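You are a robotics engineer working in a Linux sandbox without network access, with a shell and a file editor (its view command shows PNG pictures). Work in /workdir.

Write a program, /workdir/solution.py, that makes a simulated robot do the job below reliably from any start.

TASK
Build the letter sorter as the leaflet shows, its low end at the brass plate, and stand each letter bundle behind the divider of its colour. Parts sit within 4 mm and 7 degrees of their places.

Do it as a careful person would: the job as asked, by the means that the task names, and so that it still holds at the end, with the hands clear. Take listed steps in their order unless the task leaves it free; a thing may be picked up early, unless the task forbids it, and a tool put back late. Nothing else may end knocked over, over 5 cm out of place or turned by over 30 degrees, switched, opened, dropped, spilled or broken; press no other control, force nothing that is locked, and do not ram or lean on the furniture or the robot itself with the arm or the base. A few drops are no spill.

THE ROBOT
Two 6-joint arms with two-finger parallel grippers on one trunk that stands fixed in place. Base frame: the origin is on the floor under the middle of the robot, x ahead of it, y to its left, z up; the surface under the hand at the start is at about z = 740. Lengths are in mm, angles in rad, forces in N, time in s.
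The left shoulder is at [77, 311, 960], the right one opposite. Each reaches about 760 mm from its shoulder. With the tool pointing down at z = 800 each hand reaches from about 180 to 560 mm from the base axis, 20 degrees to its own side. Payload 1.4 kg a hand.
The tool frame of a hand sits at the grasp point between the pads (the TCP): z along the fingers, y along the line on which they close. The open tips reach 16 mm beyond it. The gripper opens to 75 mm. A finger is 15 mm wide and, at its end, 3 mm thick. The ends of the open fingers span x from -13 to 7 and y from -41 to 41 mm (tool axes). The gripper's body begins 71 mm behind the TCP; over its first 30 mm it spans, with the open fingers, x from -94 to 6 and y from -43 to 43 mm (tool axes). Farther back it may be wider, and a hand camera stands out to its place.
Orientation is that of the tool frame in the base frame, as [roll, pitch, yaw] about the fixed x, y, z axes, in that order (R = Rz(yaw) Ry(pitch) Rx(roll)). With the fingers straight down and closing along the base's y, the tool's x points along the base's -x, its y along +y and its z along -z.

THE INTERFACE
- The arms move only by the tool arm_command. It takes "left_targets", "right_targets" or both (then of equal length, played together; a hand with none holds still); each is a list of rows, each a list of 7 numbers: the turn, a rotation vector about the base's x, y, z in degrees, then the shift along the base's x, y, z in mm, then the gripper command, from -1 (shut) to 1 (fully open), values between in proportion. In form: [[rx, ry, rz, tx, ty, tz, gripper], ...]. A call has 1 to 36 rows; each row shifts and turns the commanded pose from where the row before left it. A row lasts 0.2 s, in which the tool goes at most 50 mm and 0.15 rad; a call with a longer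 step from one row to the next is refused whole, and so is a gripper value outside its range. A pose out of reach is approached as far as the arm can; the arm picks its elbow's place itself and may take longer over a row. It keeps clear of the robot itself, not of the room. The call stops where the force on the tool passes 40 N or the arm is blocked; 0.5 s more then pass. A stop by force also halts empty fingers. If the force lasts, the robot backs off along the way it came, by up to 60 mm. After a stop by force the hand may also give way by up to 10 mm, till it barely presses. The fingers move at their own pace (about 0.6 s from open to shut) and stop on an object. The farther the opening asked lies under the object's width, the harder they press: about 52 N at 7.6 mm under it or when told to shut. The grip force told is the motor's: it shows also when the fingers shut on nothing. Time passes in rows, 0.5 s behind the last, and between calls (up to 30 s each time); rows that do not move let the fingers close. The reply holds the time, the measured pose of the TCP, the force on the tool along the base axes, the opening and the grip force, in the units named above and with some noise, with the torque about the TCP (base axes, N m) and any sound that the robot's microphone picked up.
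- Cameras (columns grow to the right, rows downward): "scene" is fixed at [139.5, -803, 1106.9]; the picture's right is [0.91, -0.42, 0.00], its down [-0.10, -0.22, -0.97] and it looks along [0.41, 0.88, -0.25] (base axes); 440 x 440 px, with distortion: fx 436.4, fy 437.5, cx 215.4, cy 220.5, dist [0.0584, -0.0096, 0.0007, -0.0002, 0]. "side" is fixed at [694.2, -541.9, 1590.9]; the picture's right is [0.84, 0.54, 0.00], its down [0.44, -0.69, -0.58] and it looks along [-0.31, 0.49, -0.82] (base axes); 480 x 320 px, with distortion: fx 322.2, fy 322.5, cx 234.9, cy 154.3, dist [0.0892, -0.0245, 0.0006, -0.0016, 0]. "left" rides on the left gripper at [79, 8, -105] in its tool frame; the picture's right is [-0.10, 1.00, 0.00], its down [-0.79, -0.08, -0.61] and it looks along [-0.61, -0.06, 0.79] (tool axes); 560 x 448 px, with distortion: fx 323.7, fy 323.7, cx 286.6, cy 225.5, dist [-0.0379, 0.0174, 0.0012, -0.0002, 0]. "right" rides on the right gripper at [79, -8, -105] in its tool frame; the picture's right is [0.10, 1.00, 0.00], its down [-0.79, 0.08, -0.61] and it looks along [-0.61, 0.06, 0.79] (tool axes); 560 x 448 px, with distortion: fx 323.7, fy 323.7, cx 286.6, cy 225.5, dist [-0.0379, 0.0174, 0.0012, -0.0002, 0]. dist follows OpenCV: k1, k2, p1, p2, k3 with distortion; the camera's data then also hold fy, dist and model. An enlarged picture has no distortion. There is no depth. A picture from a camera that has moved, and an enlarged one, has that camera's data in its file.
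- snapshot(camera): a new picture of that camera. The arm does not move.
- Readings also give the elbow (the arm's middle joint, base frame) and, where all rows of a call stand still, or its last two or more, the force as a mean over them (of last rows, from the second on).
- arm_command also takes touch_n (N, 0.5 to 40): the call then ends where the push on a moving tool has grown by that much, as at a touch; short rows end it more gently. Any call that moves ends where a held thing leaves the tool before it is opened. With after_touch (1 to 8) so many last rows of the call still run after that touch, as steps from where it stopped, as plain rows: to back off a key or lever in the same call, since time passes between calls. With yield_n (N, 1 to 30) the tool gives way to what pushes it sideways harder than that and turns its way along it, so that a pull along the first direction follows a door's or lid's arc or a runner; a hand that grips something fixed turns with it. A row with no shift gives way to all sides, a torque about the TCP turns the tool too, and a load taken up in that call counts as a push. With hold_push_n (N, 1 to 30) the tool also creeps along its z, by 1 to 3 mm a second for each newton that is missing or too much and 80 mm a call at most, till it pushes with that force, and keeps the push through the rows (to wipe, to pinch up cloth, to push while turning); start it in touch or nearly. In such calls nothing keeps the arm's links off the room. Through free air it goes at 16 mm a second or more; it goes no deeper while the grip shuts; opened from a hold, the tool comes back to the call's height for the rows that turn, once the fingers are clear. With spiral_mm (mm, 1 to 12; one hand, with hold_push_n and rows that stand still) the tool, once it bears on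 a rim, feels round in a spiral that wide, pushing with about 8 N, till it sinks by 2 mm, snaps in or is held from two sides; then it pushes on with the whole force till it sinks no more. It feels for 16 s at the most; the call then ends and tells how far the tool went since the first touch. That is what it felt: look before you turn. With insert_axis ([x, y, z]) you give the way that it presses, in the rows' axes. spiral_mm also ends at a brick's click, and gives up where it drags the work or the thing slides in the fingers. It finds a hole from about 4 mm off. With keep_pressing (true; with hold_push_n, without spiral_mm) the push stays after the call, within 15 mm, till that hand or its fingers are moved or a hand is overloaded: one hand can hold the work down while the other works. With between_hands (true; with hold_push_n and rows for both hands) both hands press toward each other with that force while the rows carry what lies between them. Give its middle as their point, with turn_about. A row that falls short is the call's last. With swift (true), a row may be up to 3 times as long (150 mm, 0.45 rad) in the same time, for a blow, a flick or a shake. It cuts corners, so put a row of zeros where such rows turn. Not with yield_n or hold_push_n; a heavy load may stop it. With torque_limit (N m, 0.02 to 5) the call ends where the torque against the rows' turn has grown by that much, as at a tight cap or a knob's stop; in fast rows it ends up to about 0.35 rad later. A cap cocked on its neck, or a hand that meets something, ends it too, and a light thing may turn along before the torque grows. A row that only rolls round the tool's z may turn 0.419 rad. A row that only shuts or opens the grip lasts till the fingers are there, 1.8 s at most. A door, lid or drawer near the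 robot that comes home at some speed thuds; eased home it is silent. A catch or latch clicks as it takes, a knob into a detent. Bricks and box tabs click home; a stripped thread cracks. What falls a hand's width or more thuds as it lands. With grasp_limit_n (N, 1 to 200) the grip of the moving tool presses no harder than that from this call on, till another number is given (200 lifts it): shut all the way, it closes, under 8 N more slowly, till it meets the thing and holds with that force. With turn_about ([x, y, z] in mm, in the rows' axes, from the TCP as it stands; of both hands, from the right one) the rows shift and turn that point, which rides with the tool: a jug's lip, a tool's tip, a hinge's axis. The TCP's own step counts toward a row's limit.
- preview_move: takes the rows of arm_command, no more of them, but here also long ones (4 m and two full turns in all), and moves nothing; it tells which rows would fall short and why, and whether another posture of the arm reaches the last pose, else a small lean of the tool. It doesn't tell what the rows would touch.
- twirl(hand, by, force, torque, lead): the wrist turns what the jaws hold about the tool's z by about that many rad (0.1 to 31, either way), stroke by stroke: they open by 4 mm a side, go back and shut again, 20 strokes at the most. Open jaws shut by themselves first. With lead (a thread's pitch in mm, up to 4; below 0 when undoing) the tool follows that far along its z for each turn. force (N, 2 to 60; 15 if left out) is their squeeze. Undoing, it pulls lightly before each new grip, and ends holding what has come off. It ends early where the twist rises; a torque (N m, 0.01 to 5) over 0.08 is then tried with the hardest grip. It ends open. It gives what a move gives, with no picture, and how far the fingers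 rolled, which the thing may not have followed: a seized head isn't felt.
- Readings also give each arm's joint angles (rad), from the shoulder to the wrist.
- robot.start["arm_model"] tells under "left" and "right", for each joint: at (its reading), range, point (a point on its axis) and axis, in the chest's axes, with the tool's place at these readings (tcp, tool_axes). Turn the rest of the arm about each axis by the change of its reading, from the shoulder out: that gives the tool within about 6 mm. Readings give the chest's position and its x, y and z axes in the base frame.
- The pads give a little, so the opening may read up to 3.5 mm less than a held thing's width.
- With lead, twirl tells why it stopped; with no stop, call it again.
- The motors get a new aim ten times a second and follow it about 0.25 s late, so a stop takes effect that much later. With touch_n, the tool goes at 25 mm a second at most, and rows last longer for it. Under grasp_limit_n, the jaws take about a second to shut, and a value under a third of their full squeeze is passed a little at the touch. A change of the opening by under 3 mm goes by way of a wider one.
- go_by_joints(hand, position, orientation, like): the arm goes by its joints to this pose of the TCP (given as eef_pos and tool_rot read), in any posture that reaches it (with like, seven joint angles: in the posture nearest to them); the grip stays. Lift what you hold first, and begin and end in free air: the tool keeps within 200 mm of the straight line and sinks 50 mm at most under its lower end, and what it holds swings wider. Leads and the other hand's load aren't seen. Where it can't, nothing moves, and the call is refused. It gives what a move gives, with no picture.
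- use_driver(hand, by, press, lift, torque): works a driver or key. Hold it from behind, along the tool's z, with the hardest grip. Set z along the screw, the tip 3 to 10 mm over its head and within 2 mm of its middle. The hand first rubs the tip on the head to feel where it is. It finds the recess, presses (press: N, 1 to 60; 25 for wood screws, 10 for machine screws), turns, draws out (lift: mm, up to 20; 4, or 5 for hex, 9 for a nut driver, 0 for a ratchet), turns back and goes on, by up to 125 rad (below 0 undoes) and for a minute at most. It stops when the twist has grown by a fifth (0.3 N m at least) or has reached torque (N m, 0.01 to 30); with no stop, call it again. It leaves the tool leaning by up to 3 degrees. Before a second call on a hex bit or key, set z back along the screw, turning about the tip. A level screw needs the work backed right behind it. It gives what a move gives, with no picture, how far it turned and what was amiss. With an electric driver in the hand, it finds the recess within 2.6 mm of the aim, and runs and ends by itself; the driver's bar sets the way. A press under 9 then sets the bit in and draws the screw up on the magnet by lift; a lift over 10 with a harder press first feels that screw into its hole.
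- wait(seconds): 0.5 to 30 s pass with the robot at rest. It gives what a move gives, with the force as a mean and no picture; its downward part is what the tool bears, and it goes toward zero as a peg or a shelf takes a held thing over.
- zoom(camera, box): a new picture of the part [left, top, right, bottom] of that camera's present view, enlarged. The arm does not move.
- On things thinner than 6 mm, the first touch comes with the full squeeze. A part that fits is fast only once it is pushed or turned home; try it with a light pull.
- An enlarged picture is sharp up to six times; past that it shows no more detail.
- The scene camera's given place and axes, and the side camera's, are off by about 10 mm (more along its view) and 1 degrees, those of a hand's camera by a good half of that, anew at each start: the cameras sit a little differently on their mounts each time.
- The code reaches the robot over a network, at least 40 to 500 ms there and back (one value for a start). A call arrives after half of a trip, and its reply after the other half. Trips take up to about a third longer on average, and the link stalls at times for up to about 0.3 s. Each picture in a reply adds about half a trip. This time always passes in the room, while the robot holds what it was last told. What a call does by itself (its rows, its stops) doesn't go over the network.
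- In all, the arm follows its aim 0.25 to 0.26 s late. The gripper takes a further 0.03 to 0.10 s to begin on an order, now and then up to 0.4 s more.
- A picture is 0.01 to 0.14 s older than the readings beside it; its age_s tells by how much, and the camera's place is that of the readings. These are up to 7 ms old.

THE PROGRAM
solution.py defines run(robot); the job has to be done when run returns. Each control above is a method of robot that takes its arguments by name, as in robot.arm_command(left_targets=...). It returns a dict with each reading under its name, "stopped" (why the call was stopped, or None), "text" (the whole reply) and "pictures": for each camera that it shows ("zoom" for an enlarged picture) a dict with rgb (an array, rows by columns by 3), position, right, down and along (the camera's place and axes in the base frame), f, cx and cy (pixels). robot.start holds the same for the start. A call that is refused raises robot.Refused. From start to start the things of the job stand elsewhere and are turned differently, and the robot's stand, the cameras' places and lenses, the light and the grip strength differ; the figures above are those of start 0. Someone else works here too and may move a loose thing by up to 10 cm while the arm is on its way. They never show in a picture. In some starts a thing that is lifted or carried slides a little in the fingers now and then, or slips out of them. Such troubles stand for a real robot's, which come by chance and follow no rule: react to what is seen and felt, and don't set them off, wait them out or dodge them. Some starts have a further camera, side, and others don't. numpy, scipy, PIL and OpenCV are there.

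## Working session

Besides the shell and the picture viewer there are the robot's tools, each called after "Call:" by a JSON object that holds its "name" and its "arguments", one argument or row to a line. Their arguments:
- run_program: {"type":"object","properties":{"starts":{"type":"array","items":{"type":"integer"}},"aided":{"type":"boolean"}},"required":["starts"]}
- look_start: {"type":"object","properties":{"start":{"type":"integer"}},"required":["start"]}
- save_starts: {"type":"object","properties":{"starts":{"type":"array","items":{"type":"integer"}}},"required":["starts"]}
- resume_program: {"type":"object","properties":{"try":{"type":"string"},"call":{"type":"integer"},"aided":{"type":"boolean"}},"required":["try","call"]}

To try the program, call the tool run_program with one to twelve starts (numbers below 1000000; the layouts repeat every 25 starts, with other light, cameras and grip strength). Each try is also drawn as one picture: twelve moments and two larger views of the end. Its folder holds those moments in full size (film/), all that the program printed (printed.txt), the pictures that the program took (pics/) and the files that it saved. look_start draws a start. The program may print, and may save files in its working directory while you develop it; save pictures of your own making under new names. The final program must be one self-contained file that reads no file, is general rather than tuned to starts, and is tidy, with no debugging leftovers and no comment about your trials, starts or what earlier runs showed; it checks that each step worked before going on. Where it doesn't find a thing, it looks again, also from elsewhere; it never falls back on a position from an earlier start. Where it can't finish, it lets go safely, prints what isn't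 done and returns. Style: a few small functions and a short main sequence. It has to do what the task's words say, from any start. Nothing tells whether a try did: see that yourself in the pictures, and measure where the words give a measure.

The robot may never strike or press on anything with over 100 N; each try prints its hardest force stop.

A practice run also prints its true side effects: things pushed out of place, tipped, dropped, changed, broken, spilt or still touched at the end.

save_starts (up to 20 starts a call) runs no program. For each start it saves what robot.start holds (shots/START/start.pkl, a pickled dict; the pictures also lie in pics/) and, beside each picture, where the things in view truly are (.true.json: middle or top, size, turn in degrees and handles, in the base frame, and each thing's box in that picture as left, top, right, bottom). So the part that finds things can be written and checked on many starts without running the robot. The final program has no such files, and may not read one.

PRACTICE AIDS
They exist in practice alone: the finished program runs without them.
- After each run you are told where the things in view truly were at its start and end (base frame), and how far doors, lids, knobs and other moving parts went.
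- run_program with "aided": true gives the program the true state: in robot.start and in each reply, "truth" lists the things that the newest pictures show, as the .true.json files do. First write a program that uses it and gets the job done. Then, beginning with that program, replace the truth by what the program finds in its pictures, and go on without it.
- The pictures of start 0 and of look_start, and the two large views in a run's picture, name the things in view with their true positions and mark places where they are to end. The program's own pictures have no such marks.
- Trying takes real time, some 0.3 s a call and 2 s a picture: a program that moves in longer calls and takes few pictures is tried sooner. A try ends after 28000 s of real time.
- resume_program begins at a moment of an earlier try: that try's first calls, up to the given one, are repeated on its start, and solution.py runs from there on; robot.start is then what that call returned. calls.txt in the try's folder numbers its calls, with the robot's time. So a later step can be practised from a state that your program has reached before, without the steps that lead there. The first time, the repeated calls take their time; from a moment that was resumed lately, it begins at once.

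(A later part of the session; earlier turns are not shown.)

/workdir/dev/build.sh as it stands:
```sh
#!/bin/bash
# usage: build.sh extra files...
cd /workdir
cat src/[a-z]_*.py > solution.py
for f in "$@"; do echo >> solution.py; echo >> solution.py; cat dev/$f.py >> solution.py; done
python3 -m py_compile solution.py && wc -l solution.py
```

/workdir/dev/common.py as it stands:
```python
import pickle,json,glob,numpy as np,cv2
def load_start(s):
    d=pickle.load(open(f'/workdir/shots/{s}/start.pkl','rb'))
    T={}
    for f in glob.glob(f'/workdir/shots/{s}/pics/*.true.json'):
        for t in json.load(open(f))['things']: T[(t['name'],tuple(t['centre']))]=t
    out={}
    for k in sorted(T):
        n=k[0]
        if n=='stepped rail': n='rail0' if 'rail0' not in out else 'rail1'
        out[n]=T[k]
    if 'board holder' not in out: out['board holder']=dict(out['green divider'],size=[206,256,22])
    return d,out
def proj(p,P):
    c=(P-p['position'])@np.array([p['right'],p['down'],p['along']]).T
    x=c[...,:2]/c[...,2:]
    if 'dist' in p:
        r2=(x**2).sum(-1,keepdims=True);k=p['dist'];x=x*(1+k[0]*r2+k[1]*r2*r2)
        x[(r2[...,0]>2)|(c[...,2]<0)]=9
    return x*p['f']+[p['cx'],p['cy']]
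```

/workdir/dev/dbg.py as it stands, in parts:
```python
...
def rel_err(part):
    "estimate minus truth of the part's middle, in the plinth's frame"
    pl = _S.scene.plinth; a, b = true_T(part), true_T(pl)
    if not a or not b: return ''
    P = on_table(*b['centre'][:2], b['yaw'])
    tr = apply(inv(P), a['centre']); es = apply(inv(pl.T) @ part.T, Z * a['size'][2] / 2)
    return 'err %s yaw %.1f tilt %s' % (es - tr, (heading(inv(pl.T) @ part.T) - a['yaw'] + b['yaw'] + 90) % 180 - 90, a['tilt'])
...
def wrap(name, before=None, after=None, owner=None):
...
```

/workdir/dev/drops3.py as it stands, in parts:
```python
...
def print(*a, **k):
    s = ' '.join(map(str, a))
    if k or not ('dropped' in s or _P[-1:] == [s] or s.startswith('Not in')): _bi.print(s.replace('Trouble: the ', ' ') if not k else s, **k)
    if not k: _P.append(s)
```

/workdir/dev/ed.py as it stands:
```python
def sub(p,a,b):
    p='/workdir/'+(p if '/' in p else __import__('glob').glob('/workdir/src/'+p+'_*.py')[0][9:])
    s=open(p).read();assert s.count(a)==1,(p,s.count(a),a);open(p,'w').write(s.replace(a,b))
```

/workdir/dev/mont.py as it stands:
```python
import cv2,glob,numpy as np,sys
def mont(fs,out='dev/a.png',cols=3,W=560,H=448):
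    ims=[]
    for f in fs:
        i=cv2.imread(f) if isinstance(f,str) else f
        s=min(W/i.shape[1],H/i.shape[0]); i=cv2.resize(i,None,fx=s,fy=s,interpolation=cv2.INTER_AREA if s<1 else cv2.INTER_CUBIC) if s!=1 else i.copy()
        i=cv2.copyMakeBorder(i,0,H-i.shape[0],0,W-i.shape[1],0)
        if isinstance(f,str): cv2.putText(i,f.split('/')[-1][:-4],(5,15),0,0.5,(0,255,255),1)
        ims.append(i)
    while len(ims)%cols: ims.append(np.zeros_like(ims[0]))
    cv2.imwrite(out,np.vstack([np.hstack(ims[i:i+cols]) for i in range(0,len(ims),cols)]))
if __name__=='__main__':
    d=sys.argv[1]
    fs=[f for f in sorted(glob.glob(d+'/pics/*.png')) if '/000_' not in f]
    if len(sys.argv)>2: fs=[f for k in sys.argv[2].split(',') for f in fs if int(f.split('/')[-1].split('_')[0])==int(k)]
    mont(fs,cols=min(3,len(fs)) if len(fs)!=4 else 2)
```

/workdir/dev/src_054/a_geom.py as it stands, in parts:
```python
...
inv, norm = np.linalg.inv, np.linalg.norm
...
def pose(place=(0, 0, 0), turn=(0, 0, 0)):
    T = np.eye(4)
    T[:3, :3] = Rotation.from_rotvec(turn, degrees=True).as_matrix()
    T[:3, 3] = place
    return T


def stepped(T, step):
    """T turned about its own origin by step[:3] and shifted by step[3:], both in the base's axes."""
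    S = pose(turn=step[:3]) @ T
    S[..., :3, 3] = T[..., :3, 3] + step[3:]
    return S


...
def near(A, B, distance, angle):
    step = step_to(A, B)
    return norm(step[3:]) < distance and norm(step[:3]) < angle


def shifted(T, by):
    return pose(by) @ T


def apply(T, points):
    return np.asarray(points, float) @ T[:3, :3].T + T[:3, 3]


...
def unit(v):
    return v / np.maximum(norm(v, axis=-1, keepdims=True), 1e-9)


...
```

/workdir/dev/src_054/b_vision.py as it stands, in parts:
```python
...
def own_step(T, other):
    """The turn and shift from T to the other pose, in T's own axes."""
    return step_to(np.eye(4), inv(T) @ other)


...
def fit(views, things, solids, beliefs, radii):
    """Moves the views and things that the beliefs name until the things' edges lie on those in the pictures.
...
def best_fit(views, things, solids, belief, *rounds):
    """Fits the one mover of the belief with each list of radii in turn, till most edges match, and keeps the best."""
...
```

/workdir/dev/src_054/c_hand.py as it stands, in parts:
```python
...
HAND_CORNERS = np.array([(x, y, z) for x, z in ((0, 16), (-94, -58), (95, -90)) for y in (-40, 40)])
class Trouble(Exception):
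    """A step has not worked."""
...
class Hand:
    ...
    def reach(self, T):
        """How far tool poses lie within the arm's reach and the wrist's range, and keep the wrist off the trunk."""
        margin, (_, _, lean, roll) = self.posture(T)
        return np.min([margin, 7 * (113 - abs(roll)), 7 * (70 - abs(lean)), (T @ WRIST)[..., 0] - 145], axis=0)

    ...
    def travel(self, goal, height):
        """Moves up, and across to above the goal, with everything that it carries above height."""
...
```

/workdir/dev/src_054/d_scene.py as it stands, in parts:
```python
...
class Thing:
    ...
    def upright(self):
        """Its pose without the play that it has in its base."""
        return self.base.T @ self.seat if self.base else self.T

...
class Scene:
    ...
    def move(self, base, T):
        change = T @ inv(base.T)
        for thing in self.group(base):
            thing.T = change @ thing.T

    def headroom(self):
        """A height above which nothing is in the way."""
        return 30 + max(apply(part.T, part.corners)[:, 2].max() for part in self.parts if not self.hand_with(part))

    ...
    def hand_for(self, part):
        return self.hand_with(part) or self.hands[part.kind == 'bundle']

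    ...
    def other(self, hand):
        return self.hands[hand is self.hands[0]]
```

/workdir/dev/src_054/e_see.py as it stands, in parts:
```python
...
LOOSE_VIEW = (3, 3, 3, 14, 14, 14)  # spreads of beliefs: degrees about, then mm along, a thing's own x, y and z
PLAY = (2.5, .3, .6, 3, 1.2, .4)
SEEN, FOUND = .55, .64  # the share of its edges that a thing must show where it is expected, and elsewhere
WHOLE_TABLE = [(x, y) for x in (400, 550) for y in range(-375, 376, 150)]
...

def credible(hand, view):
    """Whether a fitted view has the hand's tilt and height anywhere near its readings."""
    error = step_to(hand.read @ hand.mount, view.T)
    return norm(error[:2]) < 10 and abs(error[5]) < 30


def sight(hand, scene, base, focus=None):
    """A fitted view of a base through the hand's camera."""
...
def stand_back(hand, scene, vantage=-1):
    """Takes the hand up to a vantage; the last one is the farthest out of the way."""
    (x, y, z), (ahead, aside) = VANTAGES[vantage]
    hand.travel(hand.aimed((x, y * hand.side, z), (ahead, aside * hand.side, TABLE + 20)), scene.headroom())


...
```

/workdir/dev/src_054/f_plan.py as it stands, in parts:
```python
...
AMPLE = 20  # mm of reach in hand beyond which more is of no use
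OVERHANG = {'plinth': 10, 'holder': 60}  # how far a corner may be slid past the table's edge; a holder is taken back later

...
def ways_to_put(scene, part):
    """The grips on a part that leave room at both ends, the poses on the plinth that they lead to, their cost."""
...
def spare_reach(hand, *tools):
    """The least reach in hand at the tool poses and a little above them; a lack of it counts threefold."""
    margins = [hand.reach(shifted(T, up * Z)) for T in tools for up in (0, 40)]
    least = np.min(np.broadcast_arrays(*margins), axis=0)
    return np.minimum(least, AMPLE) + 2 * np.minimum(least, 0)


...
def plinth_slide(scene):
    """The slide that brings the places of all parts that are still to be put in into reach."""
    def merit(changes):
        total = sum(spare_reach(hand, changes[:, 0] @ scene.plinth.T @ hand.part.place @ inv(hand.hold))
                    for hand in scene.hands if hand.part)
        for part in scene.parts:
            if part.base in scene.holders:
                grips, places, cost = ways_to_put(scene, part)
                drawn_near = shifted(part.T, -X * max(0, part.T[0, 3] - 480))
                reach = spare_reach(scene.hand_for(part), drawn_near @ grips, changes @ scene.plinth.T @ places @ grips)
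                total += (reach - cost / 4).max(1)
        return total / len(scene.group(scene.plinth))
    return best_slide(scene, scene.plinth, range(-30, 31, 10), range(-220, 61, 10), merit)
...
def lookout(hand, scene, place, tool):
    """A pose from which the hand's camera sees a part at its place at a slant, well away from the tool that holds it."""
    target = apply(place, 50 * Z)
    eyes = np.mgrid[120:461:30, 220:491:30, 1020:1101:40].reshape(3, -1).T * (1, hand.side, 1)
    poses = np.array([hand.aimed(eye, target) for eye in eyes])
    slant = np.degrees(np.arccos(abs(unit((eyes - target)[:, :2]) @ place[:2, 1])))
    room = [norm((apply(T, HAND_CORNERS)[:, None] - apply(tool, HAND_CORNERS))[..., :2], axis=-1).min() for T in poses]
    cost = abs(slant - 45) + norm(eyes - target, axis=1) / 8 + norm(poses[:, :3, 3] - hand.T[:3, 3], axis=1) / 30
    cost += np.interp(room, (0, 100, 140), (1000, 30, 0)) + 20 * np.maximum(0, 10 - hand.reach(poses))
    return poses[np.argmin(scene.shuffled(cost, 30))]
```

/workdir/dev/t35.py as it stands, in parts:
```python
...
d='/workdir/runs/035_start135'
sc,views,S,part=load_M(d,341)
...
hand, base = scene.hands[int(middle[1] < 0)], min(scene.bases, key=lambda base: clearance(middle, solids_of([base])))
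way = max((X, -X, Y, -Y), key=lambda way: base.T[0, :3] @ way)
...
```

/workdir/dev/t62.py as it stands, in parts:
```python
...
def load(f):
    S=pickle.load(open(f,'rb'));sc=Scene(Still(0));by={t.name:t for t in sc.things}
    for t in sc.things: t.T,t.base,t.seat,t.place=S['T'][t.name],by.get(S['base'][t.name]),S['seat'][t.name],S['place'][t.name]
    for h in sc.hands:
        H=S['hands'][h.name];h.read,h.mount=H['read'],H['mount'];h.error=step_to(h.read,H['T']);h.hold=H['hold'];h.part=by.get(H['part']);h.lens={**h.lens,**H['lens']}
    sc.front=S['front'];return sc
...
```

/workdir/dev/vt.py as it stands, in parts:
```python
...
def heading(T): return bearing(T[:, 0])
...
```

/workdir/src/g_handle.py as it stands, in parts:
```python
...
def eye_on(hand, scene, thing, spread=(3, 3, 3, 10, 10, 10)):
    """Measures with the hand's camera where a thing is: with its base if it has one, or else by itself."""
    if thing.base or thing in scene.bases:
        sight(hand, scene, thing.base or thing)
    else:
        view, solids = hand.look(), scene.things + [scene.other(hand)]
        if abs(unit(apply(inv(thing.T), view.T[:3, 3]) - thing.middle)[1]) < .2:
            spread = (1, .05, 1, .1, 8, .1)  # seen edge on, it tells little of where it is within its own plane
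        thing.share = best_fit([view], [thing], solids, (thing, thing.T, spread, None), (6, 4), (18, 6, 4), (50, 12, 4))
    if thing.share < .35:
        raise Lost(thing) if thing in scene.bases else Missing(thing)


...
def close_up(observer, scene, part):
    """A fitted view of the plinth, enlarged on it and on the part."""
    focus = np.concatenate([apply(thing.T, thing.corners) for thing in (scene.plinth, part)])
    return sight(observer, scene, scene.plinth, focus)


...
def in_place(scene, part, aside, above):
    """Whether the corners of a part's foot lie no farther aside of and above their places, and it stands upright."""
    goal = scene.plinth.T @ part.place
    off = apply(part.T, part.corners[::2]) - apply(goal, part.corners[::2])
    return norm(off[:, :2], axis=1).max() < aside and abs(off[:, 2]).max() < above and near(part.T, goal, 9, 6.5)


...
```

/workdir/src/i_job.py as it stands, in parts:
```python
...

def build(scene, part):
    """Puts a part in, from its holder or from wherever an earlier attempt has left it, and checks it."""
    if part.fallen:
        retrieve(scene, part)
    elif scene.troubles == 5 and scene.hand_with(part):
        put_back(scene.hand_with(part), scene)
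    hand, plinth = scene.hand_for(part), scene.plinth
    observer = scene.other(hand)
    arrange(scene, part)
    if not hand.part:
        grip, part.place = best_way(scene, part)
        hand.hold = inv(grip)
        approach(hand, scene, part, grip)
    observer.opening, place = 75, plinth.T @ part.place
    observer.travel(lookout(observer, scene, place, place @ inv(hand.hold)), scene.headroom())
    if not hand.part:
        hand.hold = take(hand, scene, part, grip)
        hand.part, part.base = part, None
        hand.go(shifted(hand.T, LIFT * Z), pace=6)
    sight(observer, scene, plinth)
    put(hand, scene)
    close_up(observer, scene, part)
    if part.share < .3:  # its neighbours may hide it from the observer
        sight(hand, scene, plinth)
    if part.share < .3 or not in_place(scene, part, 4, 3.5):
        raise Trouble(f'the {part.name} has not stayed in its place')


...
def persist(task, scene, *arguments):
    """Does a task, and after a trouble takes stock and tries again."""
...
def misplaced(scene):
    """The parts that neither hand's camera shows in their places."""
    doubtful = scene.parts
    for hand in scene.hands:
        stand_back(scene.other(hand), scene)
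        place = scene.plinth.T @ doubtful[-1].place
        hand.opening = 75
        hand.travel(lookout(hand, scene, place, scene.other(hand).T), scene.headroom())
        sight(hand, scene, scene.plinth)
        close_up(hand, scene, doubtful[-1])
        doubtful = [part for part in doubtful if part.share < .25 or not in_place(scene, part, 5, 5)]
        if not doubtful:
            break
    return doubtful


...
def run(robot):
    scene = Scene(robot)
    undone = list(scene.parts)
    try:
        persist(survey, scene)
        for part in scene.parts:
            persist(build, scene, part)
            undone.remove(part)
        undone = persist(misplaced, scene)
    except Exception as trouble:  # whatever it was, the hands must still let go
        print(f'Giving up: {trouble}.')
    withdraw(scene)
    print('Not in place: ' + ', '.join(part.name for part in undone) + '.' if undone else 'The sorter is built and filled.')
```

```bash
cd /workdir/dev; cat > e47.py <<'E'
from ed import sub
sub('e', """PLAY = (2.5, .3, .6, 3, 1.2, .4)
""", """PLAY, CAUGHT = (2.5, .3, .6, 3, 1.2, .4), (2.5, 3, .6, 3, .6, 6)  # of a part that is home in its slots, and only partly in
""")
sub('e', """def credible(hand, view):""", '''def squareness(eye, T):
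    """How squarely eyes face a board at the pose T: zero where they see it edge on."""
    return abs(unit(apply(inv(T), eye) - 45 * Z)[..., 1])


def credible(hand, view):''')
sub('g', "if abs(unit(apply(inv(thing.T), view.T[:3, 3]) - thing.middle)[1]) < .2:", "if squareness(view.T[:3, 3], thing.T) < .2:")
sub('f', """    cost += np.interp(room, (0, 100, 140), (1000, 30, 0)) + 20 * np.maximum(0, 10 - hand.reach(poses))
""", """    cost += np.interp(room, (0, 100, 140), (1000, 30, 0)) + np.interp(squareness(eyes, place), (0, .27), (300, 0))
    cost += 20 * np.maximum(0, 10 - hand.reach(poses))
""")
sub('f', """OVERHANG = {""", """NEAREST = 315  # a place nearer to the robot than this leaves the other hand no room to watch it from a slant
OVERHANG = {""")
sub('f', """                total += (reach - cost / 4).max(1)
""", """                total += (reach - cost / 4).max(1) + np.minimum(0, (changes @ scene.plinth.T @ part.place)[:, 0, 0, 3] - NEAREST)
""")
sub('i', """    close_up(observer, scene, part)
    if part.share < .3:  # its neighbours may hide it from the observer
        sight(hand, scene, plinth)
    if part.share < .3 or not in_place(scene, part, 4, 3.5):
        raise Trouble(f'the {part.name} has not stayed in its place')
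""", """    check_seat(hand, scene, part)
""")
sub('i', """def build(scene, part):""", '''def examine(hand, scene, part):
    """A close-up of a part on the plinth from a slant, with the other hand out of the way."""
    stand_back(scene.other(hand), scene)
    hand.opening = 75
    hand.travel(lookout(hand, scene, part.upright(), scene.other(hand).T), scene.headroom())
    sight(hand, scene, scene.plinth)
    return close_up(hand, scene, part)


def check_seat(hand, scene, part):
    """Makes sure that the part which the hand has let go of is in its place, and is not rather caught above it."""
    view, solids = close_up(scene.other(hand), scene, part), scene.things + [hand]
    if part.share < .5 or squareness(view.T[:3, 3], part.T) < .25:
        view, solids = examine(hand, scene, part), scene.things
    T, share = part.T, part.share
    part.T = shifted(part.upright(), 10 * Z)
    best_fit([view], [part], solids, (part, part.T, CAUGHT, None), (18, 8, 4), (40, 10, 4))
    fit([view], [part], solids, [(part, part.T, PLAY, None)], (4,))
    if part.share < share + .02:
        part.T, part.share = T, share
    if part.share < .3 or not in_place(scene, part, 4, 3.5):
        raise Trouble(f'the {part.name} has not stayed in its place')


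def build(scene, part):''')
sub('i', """        stand_back(scene.other(hand), scene)
        place = scene.plinth.T @ doubtful[-1].place
        hand.opening = 75
        hand.travel(lookout(hand, scene, place, scene.other(hand).T), scene.headroom())
        sight(hand, scene, scene.plinth)
        close_up(hand, scene, doubtful[-1])
""", """        examine(hand, scene, doubtful[-1])
""")
sub('i', """        for part in scene.parts:
            persist(build, scene, part)
            undone.remove(part)
        undone = persist(misplaced, scene)
""", """        for _ in range(2):  # the second round is for parts that have been knocked out of place
            while undone:
                persist(build, scene, undone[0])
                del undone[0]
            undone = persist(misplaced, scene)
            if not undone or undone[0].kind == 'rail':  # a rail cannot be taken out from under the rest
                break
""")
E
python3 e47.py; cd ..; dev/build.sh dbg; awk 'length>130' src/*.py | wc -l;  awk '{print length}' src/*.py | sort -n | tail -3
cd dev; cat > t67.py <<'E'
import os; os.environ['OMP_NUM_THREADS']=os.environ['OPENBLAS_NUM_THREADS']='1'
import vt
from t62 import *
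import multiprocessing as mp
np.set_printoptions(precision=0,suppress=True,linewidth=200)
def one(d):
    n=[int(l.split()[0]) for l in open(d+'/log.txt') if 'build first rail' in l][0]
    f=[f for f in sorted(glob.glob(d+'/st_*_s.pkl')) if int(f.split('_')[-2])>n][0]
    o=[d[-8:]]
    for N in (0,315):
        vt.NEAREST=N;sc=load(f);s=plinth_slide(sc)
        if s is not None: sc.move(sc.plinth,stepped(sc.plinth.T,s))
        o+=[sc.plinth.T[:2,3],round(heading(sc.plinth.T))]
    A=[];Rm=[];Re=[]
    for p in sc.parts:
        grips, places, cost = ways_to_put(sc, p);h=sc.hand_for(p)
        re=spare_reach(h, shifted(p.T, -X * max(0, p.T[0, 3] - 480)) @ grips, sc.plinth.T @ places @ grips);b=(re-cost).argmax()
        place=sc.plinth.T@places[b];tool=place@grips[b];ob=sc.other(h);T=lookout(ob,sc,place,tool)
        A.append(np.degrees(np.arcsin(squareness((T@ob.mount)[:3,3],place))));Re.append(re[b])
        Rm.append(norm((apply(T, HAND_CORNERS)[:, None] - apply(tool, HAND_CORNERS))[..., :2], axis=-1).min())
    return ' '.join(map(str,o+['angle',np.array(A[4:7]+A[9:10]),'min %.0f'%min(A),'room %.0f reach %.0f'%(min(Rm),min(Re))]))
if __name__=='__main__':
    D={int(d.split('start')[1])%25:d for b in ('049','050','053') for d in glob.glob(f'/workdir/runs/{b}_start*')}
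    for r in mp.Pool().imap(one,[D[k] for k in sorted(D)]): print(r,flush=True)
E
time python3 t67.py
```

```text
1949 solution.py
0
129
129
130
9_start0 [404. -52.] 100 [404. -52.] 100 angle [40. 38. 41. 37.] min 16 room 112 reach 18
start301 [400.  17.] -85 [400.  17.] -85 angle [40. 26. 32. 21.] min 21 room 128 reach 20
start302 [445. -74.] -92 [445. -74.] -92 angle [40. 29. 36. 36.] min 29 room 136 reach -144
start303 [387. -16.] -177 [387. -16.] -177 angle [48. 43. 48. 51.] min 26 room 100 reach 19
start304 [404. -27.] -95 [404. -27.] -95 angle [33. 19. 24. 29.] min 19 room 128 reach 14
start305 [409. -42.] -98 [409. -42.] -98 angle [35. 18. 23. 31.] min 18 room 120 reach 9
start306 [392. -42.] -87 [402. -42.] -97 angle [32. 14. 23. 33.] min 14 room 108 reach 16
start307 [396. -11.] -86 [396. -11.] -86 angle [35. 21. 30. 21.] min 21 room 128 reach 20
start308 [400. -16.] -79 [400. -16.] -79 angle [42. 33. 37. 17.] min 17 room 98 reach 20
start309 [365. -55.] -99 [395. -40.] -99 angle [26. 15. 20. 32.] min 15 room 109 reach 18
_start10 [363. -16.] -103 [393. -46.] -103 angle [23. 11. 16. 35.] min 11 room 111 reach 20
start311 [398. -37.] -89 [398. -37.] -89 angle [36. 19. 29. 20.] min 19 room 116 reach 19
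start312 [431. -80.] 179 [431. -80.] 179 angle [45. 44. 40. 44.] min 29 room 121 reach 17
_start13 [387. -35.] 91 [397. -20.] 91 angle [31. 39. 39. 40.] min 20 room 134 reach 19
_start14 [401.   3.] -97 [401.   3.] -97 angle [23. 15. 17. 29.] min 15 room 135 reach 20
_start15 [401. -48.] -96 [401. -48.] -96 angle [28. 19. 24. 28.] min 19 room 111 reach 11
_start16 [399. -24.] -96 [399. -24.] -96 angle [26. 17. 22. 30.] min 17 room 129 reach 20
_start17 [401. -56.] -95 [401. -56.] -95 angle [29. 20. 25. 27.] min 20 room 105 reach 20
_start18 [350. -39.] -177 [390. -39.] -167 angle [40. 41. 41. 60.] min 32 room 105 reach 20
_start19 [352. -79.] -94 [392. -79.] -104 angle [25. 15. 17. 33.] min 15 room 105 reach 9
_start20 [384. -41.] 179 [384. -41.] 179 angle [49. 46. 46. 49.] min 27 room 91 reach 17
_start21 [398. -53.] 7 [398. -53.] 7 angle [43. 44. 43. 53.] min 32 room 106 reach 20
start323 [440. -35.] 91 [440. -35.] 91 angle [38. 39. 38. 40.] min 31 room 131 reach 6
real	2m36.229s
user	4m55.806s
sys	0m1.866s
```

```bash
cd /workdir; cat > dev/fault1.py <<'E'
_F = SimpleNamespace(todo=[], skip=None, force=False)
_insert0, _in_place0, _check0, _run1 = insert, in_place, check_seat, run
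def insert(hand, scene, goal):
    if hand.part.name not in _F.todo: return _insert0(hand, scene, goal)
    _F.force = True
    try: _insert0(hand, scene, goal @ pose((_F.sign * (7.5 if hand.part.kind == 'bundle' else 6), 0, 0)))
    finally: _F.force = False
    _F.todo.remove(hand.part.name); print('FAULT', hand.part.name, own_step(scene.plinth.T @ hand.part.place, hand.part.T)[3:], 'unchecked' * (_F.skip == hand.part.name))
def in_place(scene, part, a, b): return near(part.T, scene.plinth.T @ part.place, 16.5, 6) if _F.force else _in_place0(scene, part, a, b)
def check_seat(hand, scene, part):
    if _F.skip == part.name: _F.skip = None; return
    _check0(hand, scene, part)
wrap('examine', before=lambda *a: '')
wrap('check_seat', before=lambda *a: '', after=lambda r, h, sc, p: '%.2f %s' % (p.share, rel_err(p)))
def run(robot):
    r = np.random.default_rng(int(robot.start['pictures']['left']['rgb'].sum()))
    _F.todo = ['green divider', r.choice(['blue divider', 'red divider', 'yellow divider', 'black divider']), r.choice(['red bundle', 'green bundle', 'none', 'none'])]
    _F.skip = r.choice(_F.todo + ['none']); _F.sign = r.choice([-1, 1])
    _run1(robot)
E
dev/build.sh dbg fault1
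```

```text
1970 solution.py
```

Call:
{"name": "run_program", "arguments": {
  "starts": [410,409,303,19,420,18,13,14],
  "aided": true
}}

```text
start 410: the program ran to its end; ended at 625 s after 350 calls; force stops 0; side effects: none; picture: runs/055_start410/film.png
truly, at the start (base frame, mm): sorter plinth middle [451.0, 5.0, 752.0], turned -113.0 degrees; stepped rail middle [488.0, 264.0, 797.0], turned -106.0 degrees; stepped rail middle [524.0, 254.0, 797.0], turned -106.0 degrees; green divider middle [417.0, 285.0, 794.0], turned -106.0 degrees; yellow divider middle [311.0, 315.0, 794.0], turned -106.0 degrees; red divider middle [453.0, 275.0, 794.0], turned -106.0 degrees; blue divider middle [346.0, 305.0, 794.0], turned -106.0 degrees; black divider middle [382.0, 295.0, 794.0], turned -106.0 degrees; green letter bundle middle [467.0, -289.0, 793.0], turned -111.0 degrees; yellow letter bundle middle [359.0, -248.0, 793.0], turned -111.0 degrees; red letter bundle middle [522.0, -309.0, 793.0], turned -111.0 degrees; blue letter bundle middle [413.0, -269.0, 793.0], turned -111.0 degrees; board holder middle [417.0, 285.0, 751.0], turned -106.0 degrees; letter holder middle [440.0, -279.0, 753.0], turned -111.0 degrees
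truly, at the end (base frame, mm): sorter plinth middle [394.0, -31.0, 752.0], turned -102.0 degrees; stepped rail middle [385.0, -80.0, 799.0], turned -12.0 degrees; stepped rail middle [405.0, 18.0, 799.0], turned -12.0 degrees; green divider middle [317.0, -14.0, 812.0], turned -102.0 degrees; yellow divider middle [355.0, -23.0, 826.0], turned -102.0 degrees; red divider middle [395.0, -31.0, 840.0], turned -102.0 degrees; blue divider middle [434.0, -40.0, 854.0], turned -102.0 degrees; black divider middle [475.0, -48.0, 868.0], turned -102.0 degrees; green letter bundle middle [336.0, -18.0, 851.0], turned -102.0 degrees; yellow letter bundle middle [374.0, -27.0, 865.0], turned -102.0 degrees; red letter bundle middle [417.0, -27.0, 879.0], turned -102.0 degrees; blue letter bundle middle [454.0, -45.0, 893.0], turned -102.0 degrees; letter holder middle [440.0, -279.0, 753.0], turned -111.0 degrees; board holder middle [417.0, 285.0, 751.0], turned -106.0 degrees
FAULT black divider [ 3.6 -1.9 15.6] 
FAULT green divider [-4.7  0.6 -2. ] 
FAULT red bundle [-8.6  0.4  0.1] unchecked
Trouble: there is no room to grip the red bundle.
Trouble: there is no room to grip the red bundle.
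Trouble: there is no room to grip the red bundle.
Trouble: there is no room to grip the red bundle.
Trouble: there is no room to grip the red bundle.
Trouble: there is no room to grip the red bundle.
Trouble: there is no room to grip the red bundle.
Trouble: there is no room to grip the red bundle.
Trouble: there is no room to grip the red bundle.
Trouble: there is no room to grip the red bundle.
Trouble: there is no room to grip the red bundle.
Trouble: there is no room to grip the red bundle.
Giving up: there is no room to grip the red bundle.
Not in place: red bundle.
calls 350 t 624.6 cpu 114

start 409: the program ran to its end; ended at 868 s after 463 calls; force stops 0; side effects: none; picture: runs/055_start409/film.png
truly, at the start (base frame, mm): sorter plinth middle [435.0, -90.0, 752.0], turned -98.0 degrees; stepped rail middle [507.0, 161.0, 797.0], turned -107.0 degrees; stepped rail middle [542.0, 150.0, 797.0], turned -107.0 degrees; green divider middle [436.0, 182.0, 794.0], turned -107.0 degrees; yellow divider middle [330.0, 215.0, 794.0], turned -107.0 degrees; red divider middle [471.0, 172.0, 794.0], turned -107.0 degrees; blue divider middle [365.0, 204.0, 794.0], turned -107.0 degrees; black divider middle [401.0, 193.0, 794.0], turned -107.0 degrees; green letter bundle middle [434.0, -332.0, 793.0], turned -98.0 degrees; yellow letter bundle middle [319.0, -316.0, 793.0], turned -98.0 degrees; red letter bundle middle [491.0, -340.0, 793.0], turned -98.0 degrees; blue letter bundle middle [376.0, -324.0, 793.0], turned -98.0 degrees; letter holder middle [405.0, -328.0, 753.0], turned -98.0 degrees; board holder middle [436.0, 182.0, 751.0], turned -107.0 degrees
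truly, at the end (base frame, mm): sorter plinth middle [389.0, -42.0, 752.0], turned -98.0 degrees; stepped rail middle [383.0, -92.0, 799.0], turned -8.0 degrees; stepped rail middle [396.0, 7.0, 799.0], turned -8.0 degrees; green divider middle [309.0, -40.0, 824.0], turned -98.0 degrees; yellow divider middle [350.0, -36.0, 826.0], turned -98.0 degrees; red divider middle [390.0, -42.0, 840.0], turned -98.0 degrees; blue divider middle [429.0, -48.0, 854.0], turned -98.0 degrees; black divider middle [469.0, -53.0, 868.0], turned 82.0 degrees; green letter bundle middle [434.0, -332.0, 793.0], turned -98.0 degrees; yellow letter bundle middle [319.0, -316.0, 793.0], turned -98.0 degrees; red letter bundle middle [408.0, -54.0, 879.0], turned -98.0 degrees; blue letter bundle middle [376.0, -324.0, 793.0], turned -98.0 degrees; letter holder middle [405.0, -328.0, 753.0], turned -98.0 degrees; board holder middle [442.0, 180.0, 751.0], turned -108.0 degrees
Trouble: the black divider has not gone in.
Trouble: the black divider has not gone in.
Trouble: the black divider has not gone in.
Trouble: the black divider has not gone in.
Trouble: the black divider has not gone in.
FAULT black divider [2.3 0.2 1.5] 
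FAULT green divider [ 6.3  0.3 11. ] unchecked
FAULT red bundle [ 8.6 -0.4  0.2] 
Trouble: the red bundle has not stayed in its place.
Trouble: there is no room to grip the red bundle.
Trouble: there is no room to grip the red bundle.
Trouble: there is no room to grip the red bundle.
Trouble: there is no room to grip the red bundle.
Trouble: there is no room to grip the red bundle.
Trouble: there is no room to grip the red bundle.
Trouble: there is no room to grip the red bundle.
Trouble: there is no room to grip the red bundle.
Trouble: there is no room to grip the red bundle.
Trouble: there is no room to grip the red bundle.
Trouble: there is no room to grip the red bundle.
Giving up: there is no room to grip the red bundle.
Not in place: red bundle, blue bundle, green bundle, yellow bundle.
calls 463 t 867.8 cpu 219

start 303: the program ran to its end; ended at 884 s after 450 calls; force stops 0; side effects: none; picture: runs/055_start303/film.png
truly, at the start (base frame, mm): sorter plinth middle [468.0, -5.0, 752.0], turned -178.0 degrees; stepped rail middle [567.0, 322.0, 797.0], turned -67.0 degrees; stepped rail middle [601.0, 336.0, 797.0], turned -67.0 degrees; green divider middle [499.0, 293.0, 794.0], turned -67.0 degrees; yellow divider middle [397.0, 249.0, 794.0], turned -67.0 degrees; red divider middle [533.0, 307.0, 794.0], turned -67.0 degrees; blue divider middle [431.0, 264.0, 794.0], turned -67.0 degrees; black divider middle [465.0, 278.0, 794.0], turned -67.0 degrees; green letter bundle middle [536.0, -259.0, 793.0], turned -83.0 degrees; yellow letter bundle middle [421.0, -274.0, 793.0], turned -83.0 degrees; red letter bundle middle [594.0, -251.0, 793.0], turned -83.0 degrees; blue letter bundle middle [479.0, -266.0, 793.0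], turned -83.0 degrees; letter holder middle [507.0, -262.0, 753.0], turned -83.0 degrees; board holder middle [499.0, 293.0, 751.0], turned -67.0 degrees
truly, at the end (base frame, mm): sorter plinth middle [389.0, -20.0, 752.0], turned -178.0 degrees; stepped rail middle [338.0, -23.0, 799.0], turned -88.0 degrees; stepped rail middle [439.0, -19.0, 799.0], turned -87.0 degrees; green divider middle [385.0, 59.0, 812.0], turned -177.0 degrees; yellow divider middle [387.0, 19.0, 826.0], turned 3.0 degrees; red divider middle [389.0, -21.0, 840.0], turned -177.0 degrees; blue divider middle [390.0, -60.0, 854.0], turned 3.0 degrees; black divider middle [392.0, -100.0, 868.0], turned 3.0 degrees; green letter bundle middle [379.0, 41.0, 851.0], turned -177.0 degrees; yellow letter bundle middle [389.0, -272.0, 793.0], turned -83.0 degrees; red letter bundle middle [390.0, -39.0, 879.0], turned -177.0 degrees; blue letter bundle middle [392.0, -79.0, 893.0], turned -177.0 degrees; board holder middle [503.0, 291.0, 751.0], turned -68.0 degrees; letter holder middle [476.0, -263.0, 753.0], turned -83.0 degrees
FAULT red divider [ 4.9 -0.9 11.6] 
Trouble: the red divider has not stayed in its place.
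FAULT green divider [ 6.8  0.4 11.8] 
Trouble: the green divider has not stayed in its place.
FAULT green bundle [ 7.  -1.2  1.6] 
Trouble: the green bundle has not stayed in its place.
Trouble: there is no room to grip the green bundle.
Trouble: there is no room to grip the green bundle.
Trouble: there is no room to grip the green bundle.
Trouble: there is no room to grip the green bundle.
Trouble: there is no room to grip the green bundle.
Trouble: there is no room to grip the green bundle.
Trouble: there is no room to grip the green bundle.
Trouble: there is no room to grip the green bundle.
Trouble: there is no room to grip the green bundle.
Trouble: there is no room to grip the green bundle.
Trouble: there is no room to grip the green bundle.
Giving up: there is no room to grip the green bundle.
Not in place: green bundle, yellow bundle.
calls 450 t 883.8 cpu 231

start 19: the program ran to its end; ended at 594 s after 328 calls; force stops 0; side effects: none; picture: runs/055_start19/film.png
truly, at the start (base frame, mm): sorter plinth middle [404.0, -119.0, 752.0], turned -76.0 degrees; stepped rail middle [543.0, 176.0, 797.0], turned -95.0 degrees; stepped rail middle [580.0, 173.0, 797.0], turned -95.0 degrees; green divider middle [469.0, 183.0, 794.0], turned -95.0 degrees; yellow divider middle [358.0, 192.0, 794.0], turned -95.0 degrees; red divider middle [506.0, 179.0, 794.0], turned -95.0 degrees; blue divider middle [395.0, 189.0, 794.0], turned -95.0 degrees; black divider middle [432.0, 186.0, 794.0], turned -95.0 degrees; green letter bundle middle [446.0, -354.0, 793.0], turned -86.0 degrees; yellow letter bundle middle [330.0, -362.0, 793.0], turned -86.0 degrees; red letter bundle middle [504.0, -351.0, 793.0], turned -86.0 degrees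; blue letter bundle middle [388.0, -358.0, 793.0], turned -86.0 degrees; letter holder middle [417.0, -356.0, 753.0], turned -86.0 degrees; board holder middle [469.0, 183.0, 751.0], turned -95.0 degrees; sorter leaflet middle [718.0, -198.0, 873.0], turned -87.0 degrees
truly, at the end (base frame, mm): sorter plinth middle [395.0, -51.0, 752.0], turned -97.0 degrees; stepped rail middle [389.0, -101.0, 799.0], turned -7.0 degrees; stepped rail middle [401.0, -1.0, 799.0], turned -7.0 degrees; green divider middle [316.0, -41.0, 812.0], turned -97.0 degrees; yellow divider middle [355.0, -46.0, 826.0], turned -97.0 degrees; red divider middle [395.0, -51.0, 840.0], turned -97.0 degrees; blue divider middle [434.0, -56.0, 854.0], turned -97.0 degrees; black divider middle [474.0, -61.0, 868.0], turned -97.0 degrees; green letter bundle middle [446.0, -354.0, 793.0], turned -86.0 degrees; yellow letter bundle middle [330.0, -362.0, 793.0], turned -86.0 degrees; red letter bundle middle [414.0, -62.0, 879.0], turned -97.0 degrees; blue letter bundle middle [388.0, -358.0, 793.0], turned -86.0 degrees; letter holder middle [417.0, -356.0, 753.0], turned -86.0 degrees; board holder middle [452.0, 183.0, 751.0], turned -95.0 degrees
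FAULT blue divider [ 9.3  0.3 13.6] 
Trouble: the blue divider has not stayed in its place.
FAULT green divider [ 5.1  0.4 11.6] 
Trouble: the green divider has not stayed in its place.
FAULT red bundle [8.1 0.5 0.2] 
Trouble: the red bundle has not stayed in its place.
Trouble: there is no room to grip the red bundle.
Trouble: there is no room to grip the red bundle.
Trouble: there is no room to grip the red bundle.
Trouble: there is no room to grip the red bundle.
Trouble: there is no room to grip the red bundle.
Trouble: there is no room to grip the red bundle.
Trouble: there is no room to grip the red bundle.
Trouble: there is no room to grip the red bundle.
Trouble: there is no room to grip the red bundle.
Trouble: there is no room to grip the red bundle.
Trouble: there is no room to grip the red bundle.
Giving up: there is no room to grip the red bundle.
Not in place: red bundle, blue bundle, green bundle, yellow bundle.
calls 328 t 594.3 cpu 124

start 420: the program ran to its end; ended at 924 s after 488 calls; force stops 0; side effects: none; picture: runs/055_start420/film.png
truly, at the start (base frame, mm): sorter plinth middle [453.0, 6.0, 752.0], turned -172.0 degrees; stepped rail middle [583.0, 301.0, 797.0], turned -80.0 degrees; stepped rail middle [619.0, 307.0, 797.0], turned -80.0 degrees; green divider middle [510.0, 288.0, 794.0], turned -80.0 degrees; yellow divider middle [400.0, 269.0, 794.0], turned -80.0 degrees; red divider middle [546.0, 294.0, 794.0], turned -80.0 degrees; blue divider middle [437.0, 275.0, 794.0], turned -80.0 degrees; black divider middle [473.0, 282.0, 794.0], turned -80.0 degrees; green letter bundle middle [559.0, -273.0, 793.0], turned -100.0 degrees; yellow letter bundle middle [445.0, -253.0, 793.0], turned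 -100.0 degrees; red letter bundle middle [616.0, -284.0, 793.0], turned -100.0 degrees; blue letter bundle middle [502.0, -263.0, 793.0], turned -100.0 degrees; letter holder middle [530.0, -268.0, 753.0], turned -100.0 degrees; board holder middle [510.0, 288.0, 751.0], turned -80.0 degrees
truly, at the end (base frame, mm): sorter plinth middle [381.0, -47.0, 752.0], turned -171.0 degrees; stepped rail middle [332.0, -56.0, 799.0], turned -81.0 degrees; stepped rail middle [431.0, -40.0, 799.0], turned -81.0 degrees; green divider middle [368.0, 31.0, 812.0], turned -171.0 degrees; yellow divider middle [375.0, -8.0, 826.0], turned -171.0 degrees; red divider middle [382.0, -47.0, 840.0], turned -171.0 degrees; blue divider middle [388.0, -87.0, 854.0], turned -171.0 degrees; black divider middle [394.0, -127.0, 868.0], turned -171.0 degrees; green letter bundle middle [372.0, 13.0, 851.0], turned -170.0 degrees; yellow letter bundle middle [379.0, -27.0, 865.0], turned -170.0 degrees; red letter bundle middle [385.0, -66.0, 879.0], turned 10.0 degrees; blue letter bundle middle [390.0, -107.0, 893.0], turned -170.0 degrees; letter holder middle [530.0, -267.0, 753.0], turned -100.0 degrees; board holder middle [498.0, 284.0, 751.0], turned -82.0 degrees
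Trouble: the first rail has not gone in.
FAULT black divider [-1.1  0.2 14.2] 
FAULT green divider [ 5.7  0.1 11.8] 
Trouble: the green divider has not stayed in its place.
The sorter is built and filled.
calls 488 t 923.6 cpu 181

start 18: the program ran to its end; ended at 662 s after 306 calls; force stops 0; side effects: none; picture: runs/055_start18/film.png
truly, at the start (base frame, mm): sorter plinth middle [462.0, -52.0, 752.0], turned -167.0 degrees; stepped rail middle [501.0, 220.0, 797.0], turned -84.0 degrees; stepped rail middle [538.0, 223.0, 797.0], turned -84.0 degrees; green divider middle [427.0, 213.0, 794.0], turned -84.0 degrees; yellow divider middle [317.0, 202.0, 794.0], turned -84.0 degrees; red divider middle [464.0, 216.0, 794.0], turned -84.0 degrees; blue divider middle [354.0, 205.0, 794.0], turned -84.0 degrees; black divider middle [390.0, 209.0, 794.0], turned -84.0 degrees; green letter bundle middle [453.0, -284.0, 793.0], turned -93.0 degrees; yellow letter bundle middle [338.0, -278.0, 793.0], turned -93.0 degrees; red letter bundle middle [511.0, -287.0, 793.0], turned -93.0 degrees; blue letter bundle middle [396.0, -281.0, 793.0], turned -93.0 degrees; letter holder middle [425.0, -282.0, 753.0], turned -93.0 degrees; board holder middle [427.0, 213.0, 751.0], turned -84.0 degrees; sorter leaflet middle [729.0, -175.0, 873.0], turned -99.0 degrees
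truly, at the end (base frame, mm): sorter plinth middle [373.0, -40.0, 752.0], turned -167.0 degrees; stepped rail middle [324.0, -51.0, 799.0], turned -77.0 degrees; stepped rail middle [421.0, -29.0, 799.0], turned -77.0 degrees; green divider middle [355.0, 38.0, 812.0], turned -167.0 degrees; yellow divider middle [363.0, -1.0, 826.0], turned -167.0 degrees; red divider middle [366.0, -39.0, 852.0], turned -167.0 degrees; blue divider middle [382.0, -79.0, 854.0], turned -167.0 degrees; black divider middle [391.0, -118.0, 868.0], turned 13.0 degrees; green letter bundle middle [453.0, -284.0, 793.0], turned -93.0 degrees; yellow letter bundle middle [338.0, -278.0, 793.0], turned -93.0 degrees; red letter bundle middle [370.0, -61.0, 879.0], turned -167.0 degrees; blue letter bundle middle [396.0, -281.0, 793.0], turned -93.0 degrees; letter holder middle [425.0, -282.0, 753.0], turned -93.0 degrees; board holder middle [427.0, 213.0, 751.0], turned -84.0 degrees
FAULT red divider [ 7.   0.3 11.8] unchecked
FAULT green divider [ 6.7 -0.4 11.2] 
Trouble: the plinth is not where it was.
Trouble: the yellow divider has not gone in.
FAULT red bundle [6.4 0.3 0. ] 
Trouble: the red bundle has not stayed in its place.
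Trouble: there is no room to grip the red bundle.
Trouble: there is no room to grip the red bundle.
Trouble: there is no room to grip the red bundle.
Trouble: there is no room to grip the red bundle.
Trouble: there is no room to grip the red bundle.
Trouble: there is no room to grip the red bundle.
Trouble: there is no room to grip the red bundle.
Trouble: there is no room to grip the red bundle.
Trouble: there is no room to grip the red bundle.
Trouble: there is no room to grip the red bundle.
Trouble: there is no room to grip the red bundle.
Giving up: there is no room to grip the red bundle.
Not in place: red bundle, blue bundle, green bundle, yellow bundle.
calls 306 t 662.1 cpu 215

start 13: the program ran to its end; ended at 952 s after 527 calls; force stops 0; side effects: none; picture: runs/055_start13/film.png
truly, at the start (base frame, mm): sorter plinth middle [486.0, -22.0, 752.0], turned 82.0 degrees; stepped rail middle [558.0, 234.0, 797.0], turned -93.0 degrees; stepped rail middle [595.0, 232.0, 797.0], turned -93.0 degrees; green divider middle [484.0, 237.0, 794.0], turned -93.0 degrees; yellow divider middle [373.0, 242.0, 794.0], turned -93.0 degrees; red divider middle [521.0, 235.0, 794.0], turned -93.0 degrees; blue divider middle [410.0, 241.0, 794.0], turned -93.0 degrees; black divider middle [447.0, 239.0, 794.0], turned -93.0 degrees; green letter bundle middle [566.0, -278.0, 793.0], turned -101.0 degrees; yellow letter bundle middle [452.0, -255.0, 793.0], turned -101.0 degrees; red letter bundle middle [622.0, -289.0, 793.0], turned -101.0 degrees; blue letter bundle middle [509.0, -267.0, 793.0], turned -101.0 degrees; letter holder middle [537.0, -272.0, 753.0], turned -101.0 degrees; board holder middle [484.0, 237.0, 751.0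], turned -93.0 degrees
truly, at the end (base frame, mm): sorter plinth middle [400.0, -28.0, 752.0], turned 81.0 degrees; stepped rail middle [407.0, 22.0, 799.0], turned 171.0 degrees; stepped rail middle [392.0, -77.0, 799.0], turned 171.0 degrees; green divider middle [479.0, -40.0, 812.0], turned 81.0 degrees; yellow divider middle [440.0, -34.0, 826.0], turned 81.0 degrees; red divider middle [400.0, -27.0, 840.0], turned 81.0 degrees; blue divider middle [361.0, -21.0, 854.0], turned 81.0 degrees; black divider middle [321.0, -16.0, 868.0], turned 81.0 degrees; green letter bundle middle [460.0, -43.0, 851.0], turned 81.0 degrees; yellow letter bundle middle [419.0, -30.0, 865.0], turned 82.0 degrees; red letter bundle middle [380.0, -25.0, 879.0], turned 82.0 degrees; blue letter bundle middle [341.0, -17.0, 893.0], turned 82.0 degrees; board holder middle [480.0, 236.0, 751.0], turned -94.0 degrees; letter holder middle [538.0, -263.0, 753.0], turned -98.0 degrees
FAULT green divider [-6.4 -0.8 12. ] 
Trouble: the green divider has not stayed in its place.
FAULT yellow divider [-7.  -0.4 12.2] 
Trouble: the yellow divider has not stayed in its place.
FAULT green bundle [-6.7 -1.2  0.2] unchecked
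Trouble: there is no room to grip the green bundle.
Trouble: there is no room to grip the green bundle.
Trouble: there is no room to grip the green bundle.
Trouble: there is no room to grip the green bundle.
Trouble: there is no room to grip the green bundle.
Trouble: there is no room to grip the green bundle.
Trouble: there is no room to grip the green bundle.
Trouble: there is no room to grip the green bundle.
Trouble: there is no room to grip the green bundle.
Trouble: there is no room to grip the green bundle.
Trouble: there is no room to grip the green bundle.
Trouble: there is no room to grip the green bundle.
Giving up: there is no room to grip the green bundle.
Not in place: green bundle.
calls 527 t 952.4 cpu 154

start 14: the program ran to its end; ended at 764 s after 408 calls; force stops 0; side effects: none; picture: runs/055_start14/film.png
truly, at the start (base frame, mm): sorter plinth middle [472.0, 1.0, 752.0], turned -98.0 degrees; stepped rail middle [584.0, 239.0, 797.0], turned -105.0 degrees; stepped rail middle [620.0, 230.0, 797.0], turned -105.0 degrees; green divider middle [512.0, 258.0, 794.0], turned -105.0 degrees; yellow divider middle [405.0, 287.0, 794.0], turned -105.0 degrees; red divider middle [548.0, 249.0, 794.0], turned -105.0 degrees; blue divider middle [441.0, 277.0, 794.0], turned -105.0 degrees; black divider middle [477.0, 268.0, 794.0], turned -105.0 degrees; green letter bundle middle [503.0, -246.0, 793.0], turned -79.0 degrees; yellow letter bundle middle [389.0, -268.0, 793.0], turned -79.0 degrees; red letter bundle middle [559.0, -234.0, 793.0], turned -79.0 degrees; blue letter bundle middle [446.0, -257.0, 793.0], turned -79.0 degrees; board holder middle [512.0, 258.0, 751.0], turned -105.0 degrees; letter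 holder middle [474.0, -251.0, 753.0], turned -79.0 degrees
truly, at the end (base frame, mm): sorter plinth middle [399.0, -4.0, 752.0], turned -96.0 degrees; stepped rail middle [394.0, -54.0, 799.0], turned -6.0 degrees; stepped rail middle [404.0, 46.0, 799.0], turned -6.0 degrees; green divider middle [319.0, 4.0, 812.0], turned -96.0 degrees; yellow divider middle [360.0, 6.0, 838.0], turned -96.0 degrees; red divider middle [399.0, -4.0, 840.0], turned -96.0 degrees; blue divider middle [439.0, -9.0, 854.0], turned -96.0 degrees; black divider middle [481.0, -13.0, 868.0], turned -96.0 degrees; green letter bundle middle [342.0, 10.0, 851.0], turned -96.0 degrees; yellow letter bundle middle [389.0, -268.0, 793.0], turned -79.0 degrees; red letter bundle middle [418.0, -8.0, 879.0], turned 84.0 degrees; blue letter bundle middle [459.0, -12.0, 893.0], turned -96.0 degrees; letter holder middle [474.0, -251.0, 753.0], turned -79.0 degrees; board holder middle [506.0, 262.0, 751.0], turned -106.0 degrees
FAULT green divider [-8.1  1.2 10.1] 
Trouble: the green divider has not stayed in its place.
FAULT yellow divider [-6.5  0.3 12.3] unchecked
FAULT green bundle [-8.7  1.  -0. ] 
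Trouble: the green bundle has not stayed in its place.
Trouble: there is no room to grip the green bundle.
Trouble: there is no room to grip the green bundle.
Trouble: there is no room to grip the green bundle.
Trouble: there is no room to grip the green bundle.
Trouble: there is no room to grip the green bundle.
Trouble: there is no room to grip the green bundle.
Trouble: there is no room to grip the green bundle.
Trouble: there is no room to grip the green bundle.
Trouble: there is no room to grip the green bundle.
Trouble: there is no room to grip the green bundle.
Trouble: there is no room to grip the green bundle.
Giving up: there is no room to grip the green bundle.
Not in place: green bundle, yellow bundle.
calls 408 t 764.2 cpu 217
```

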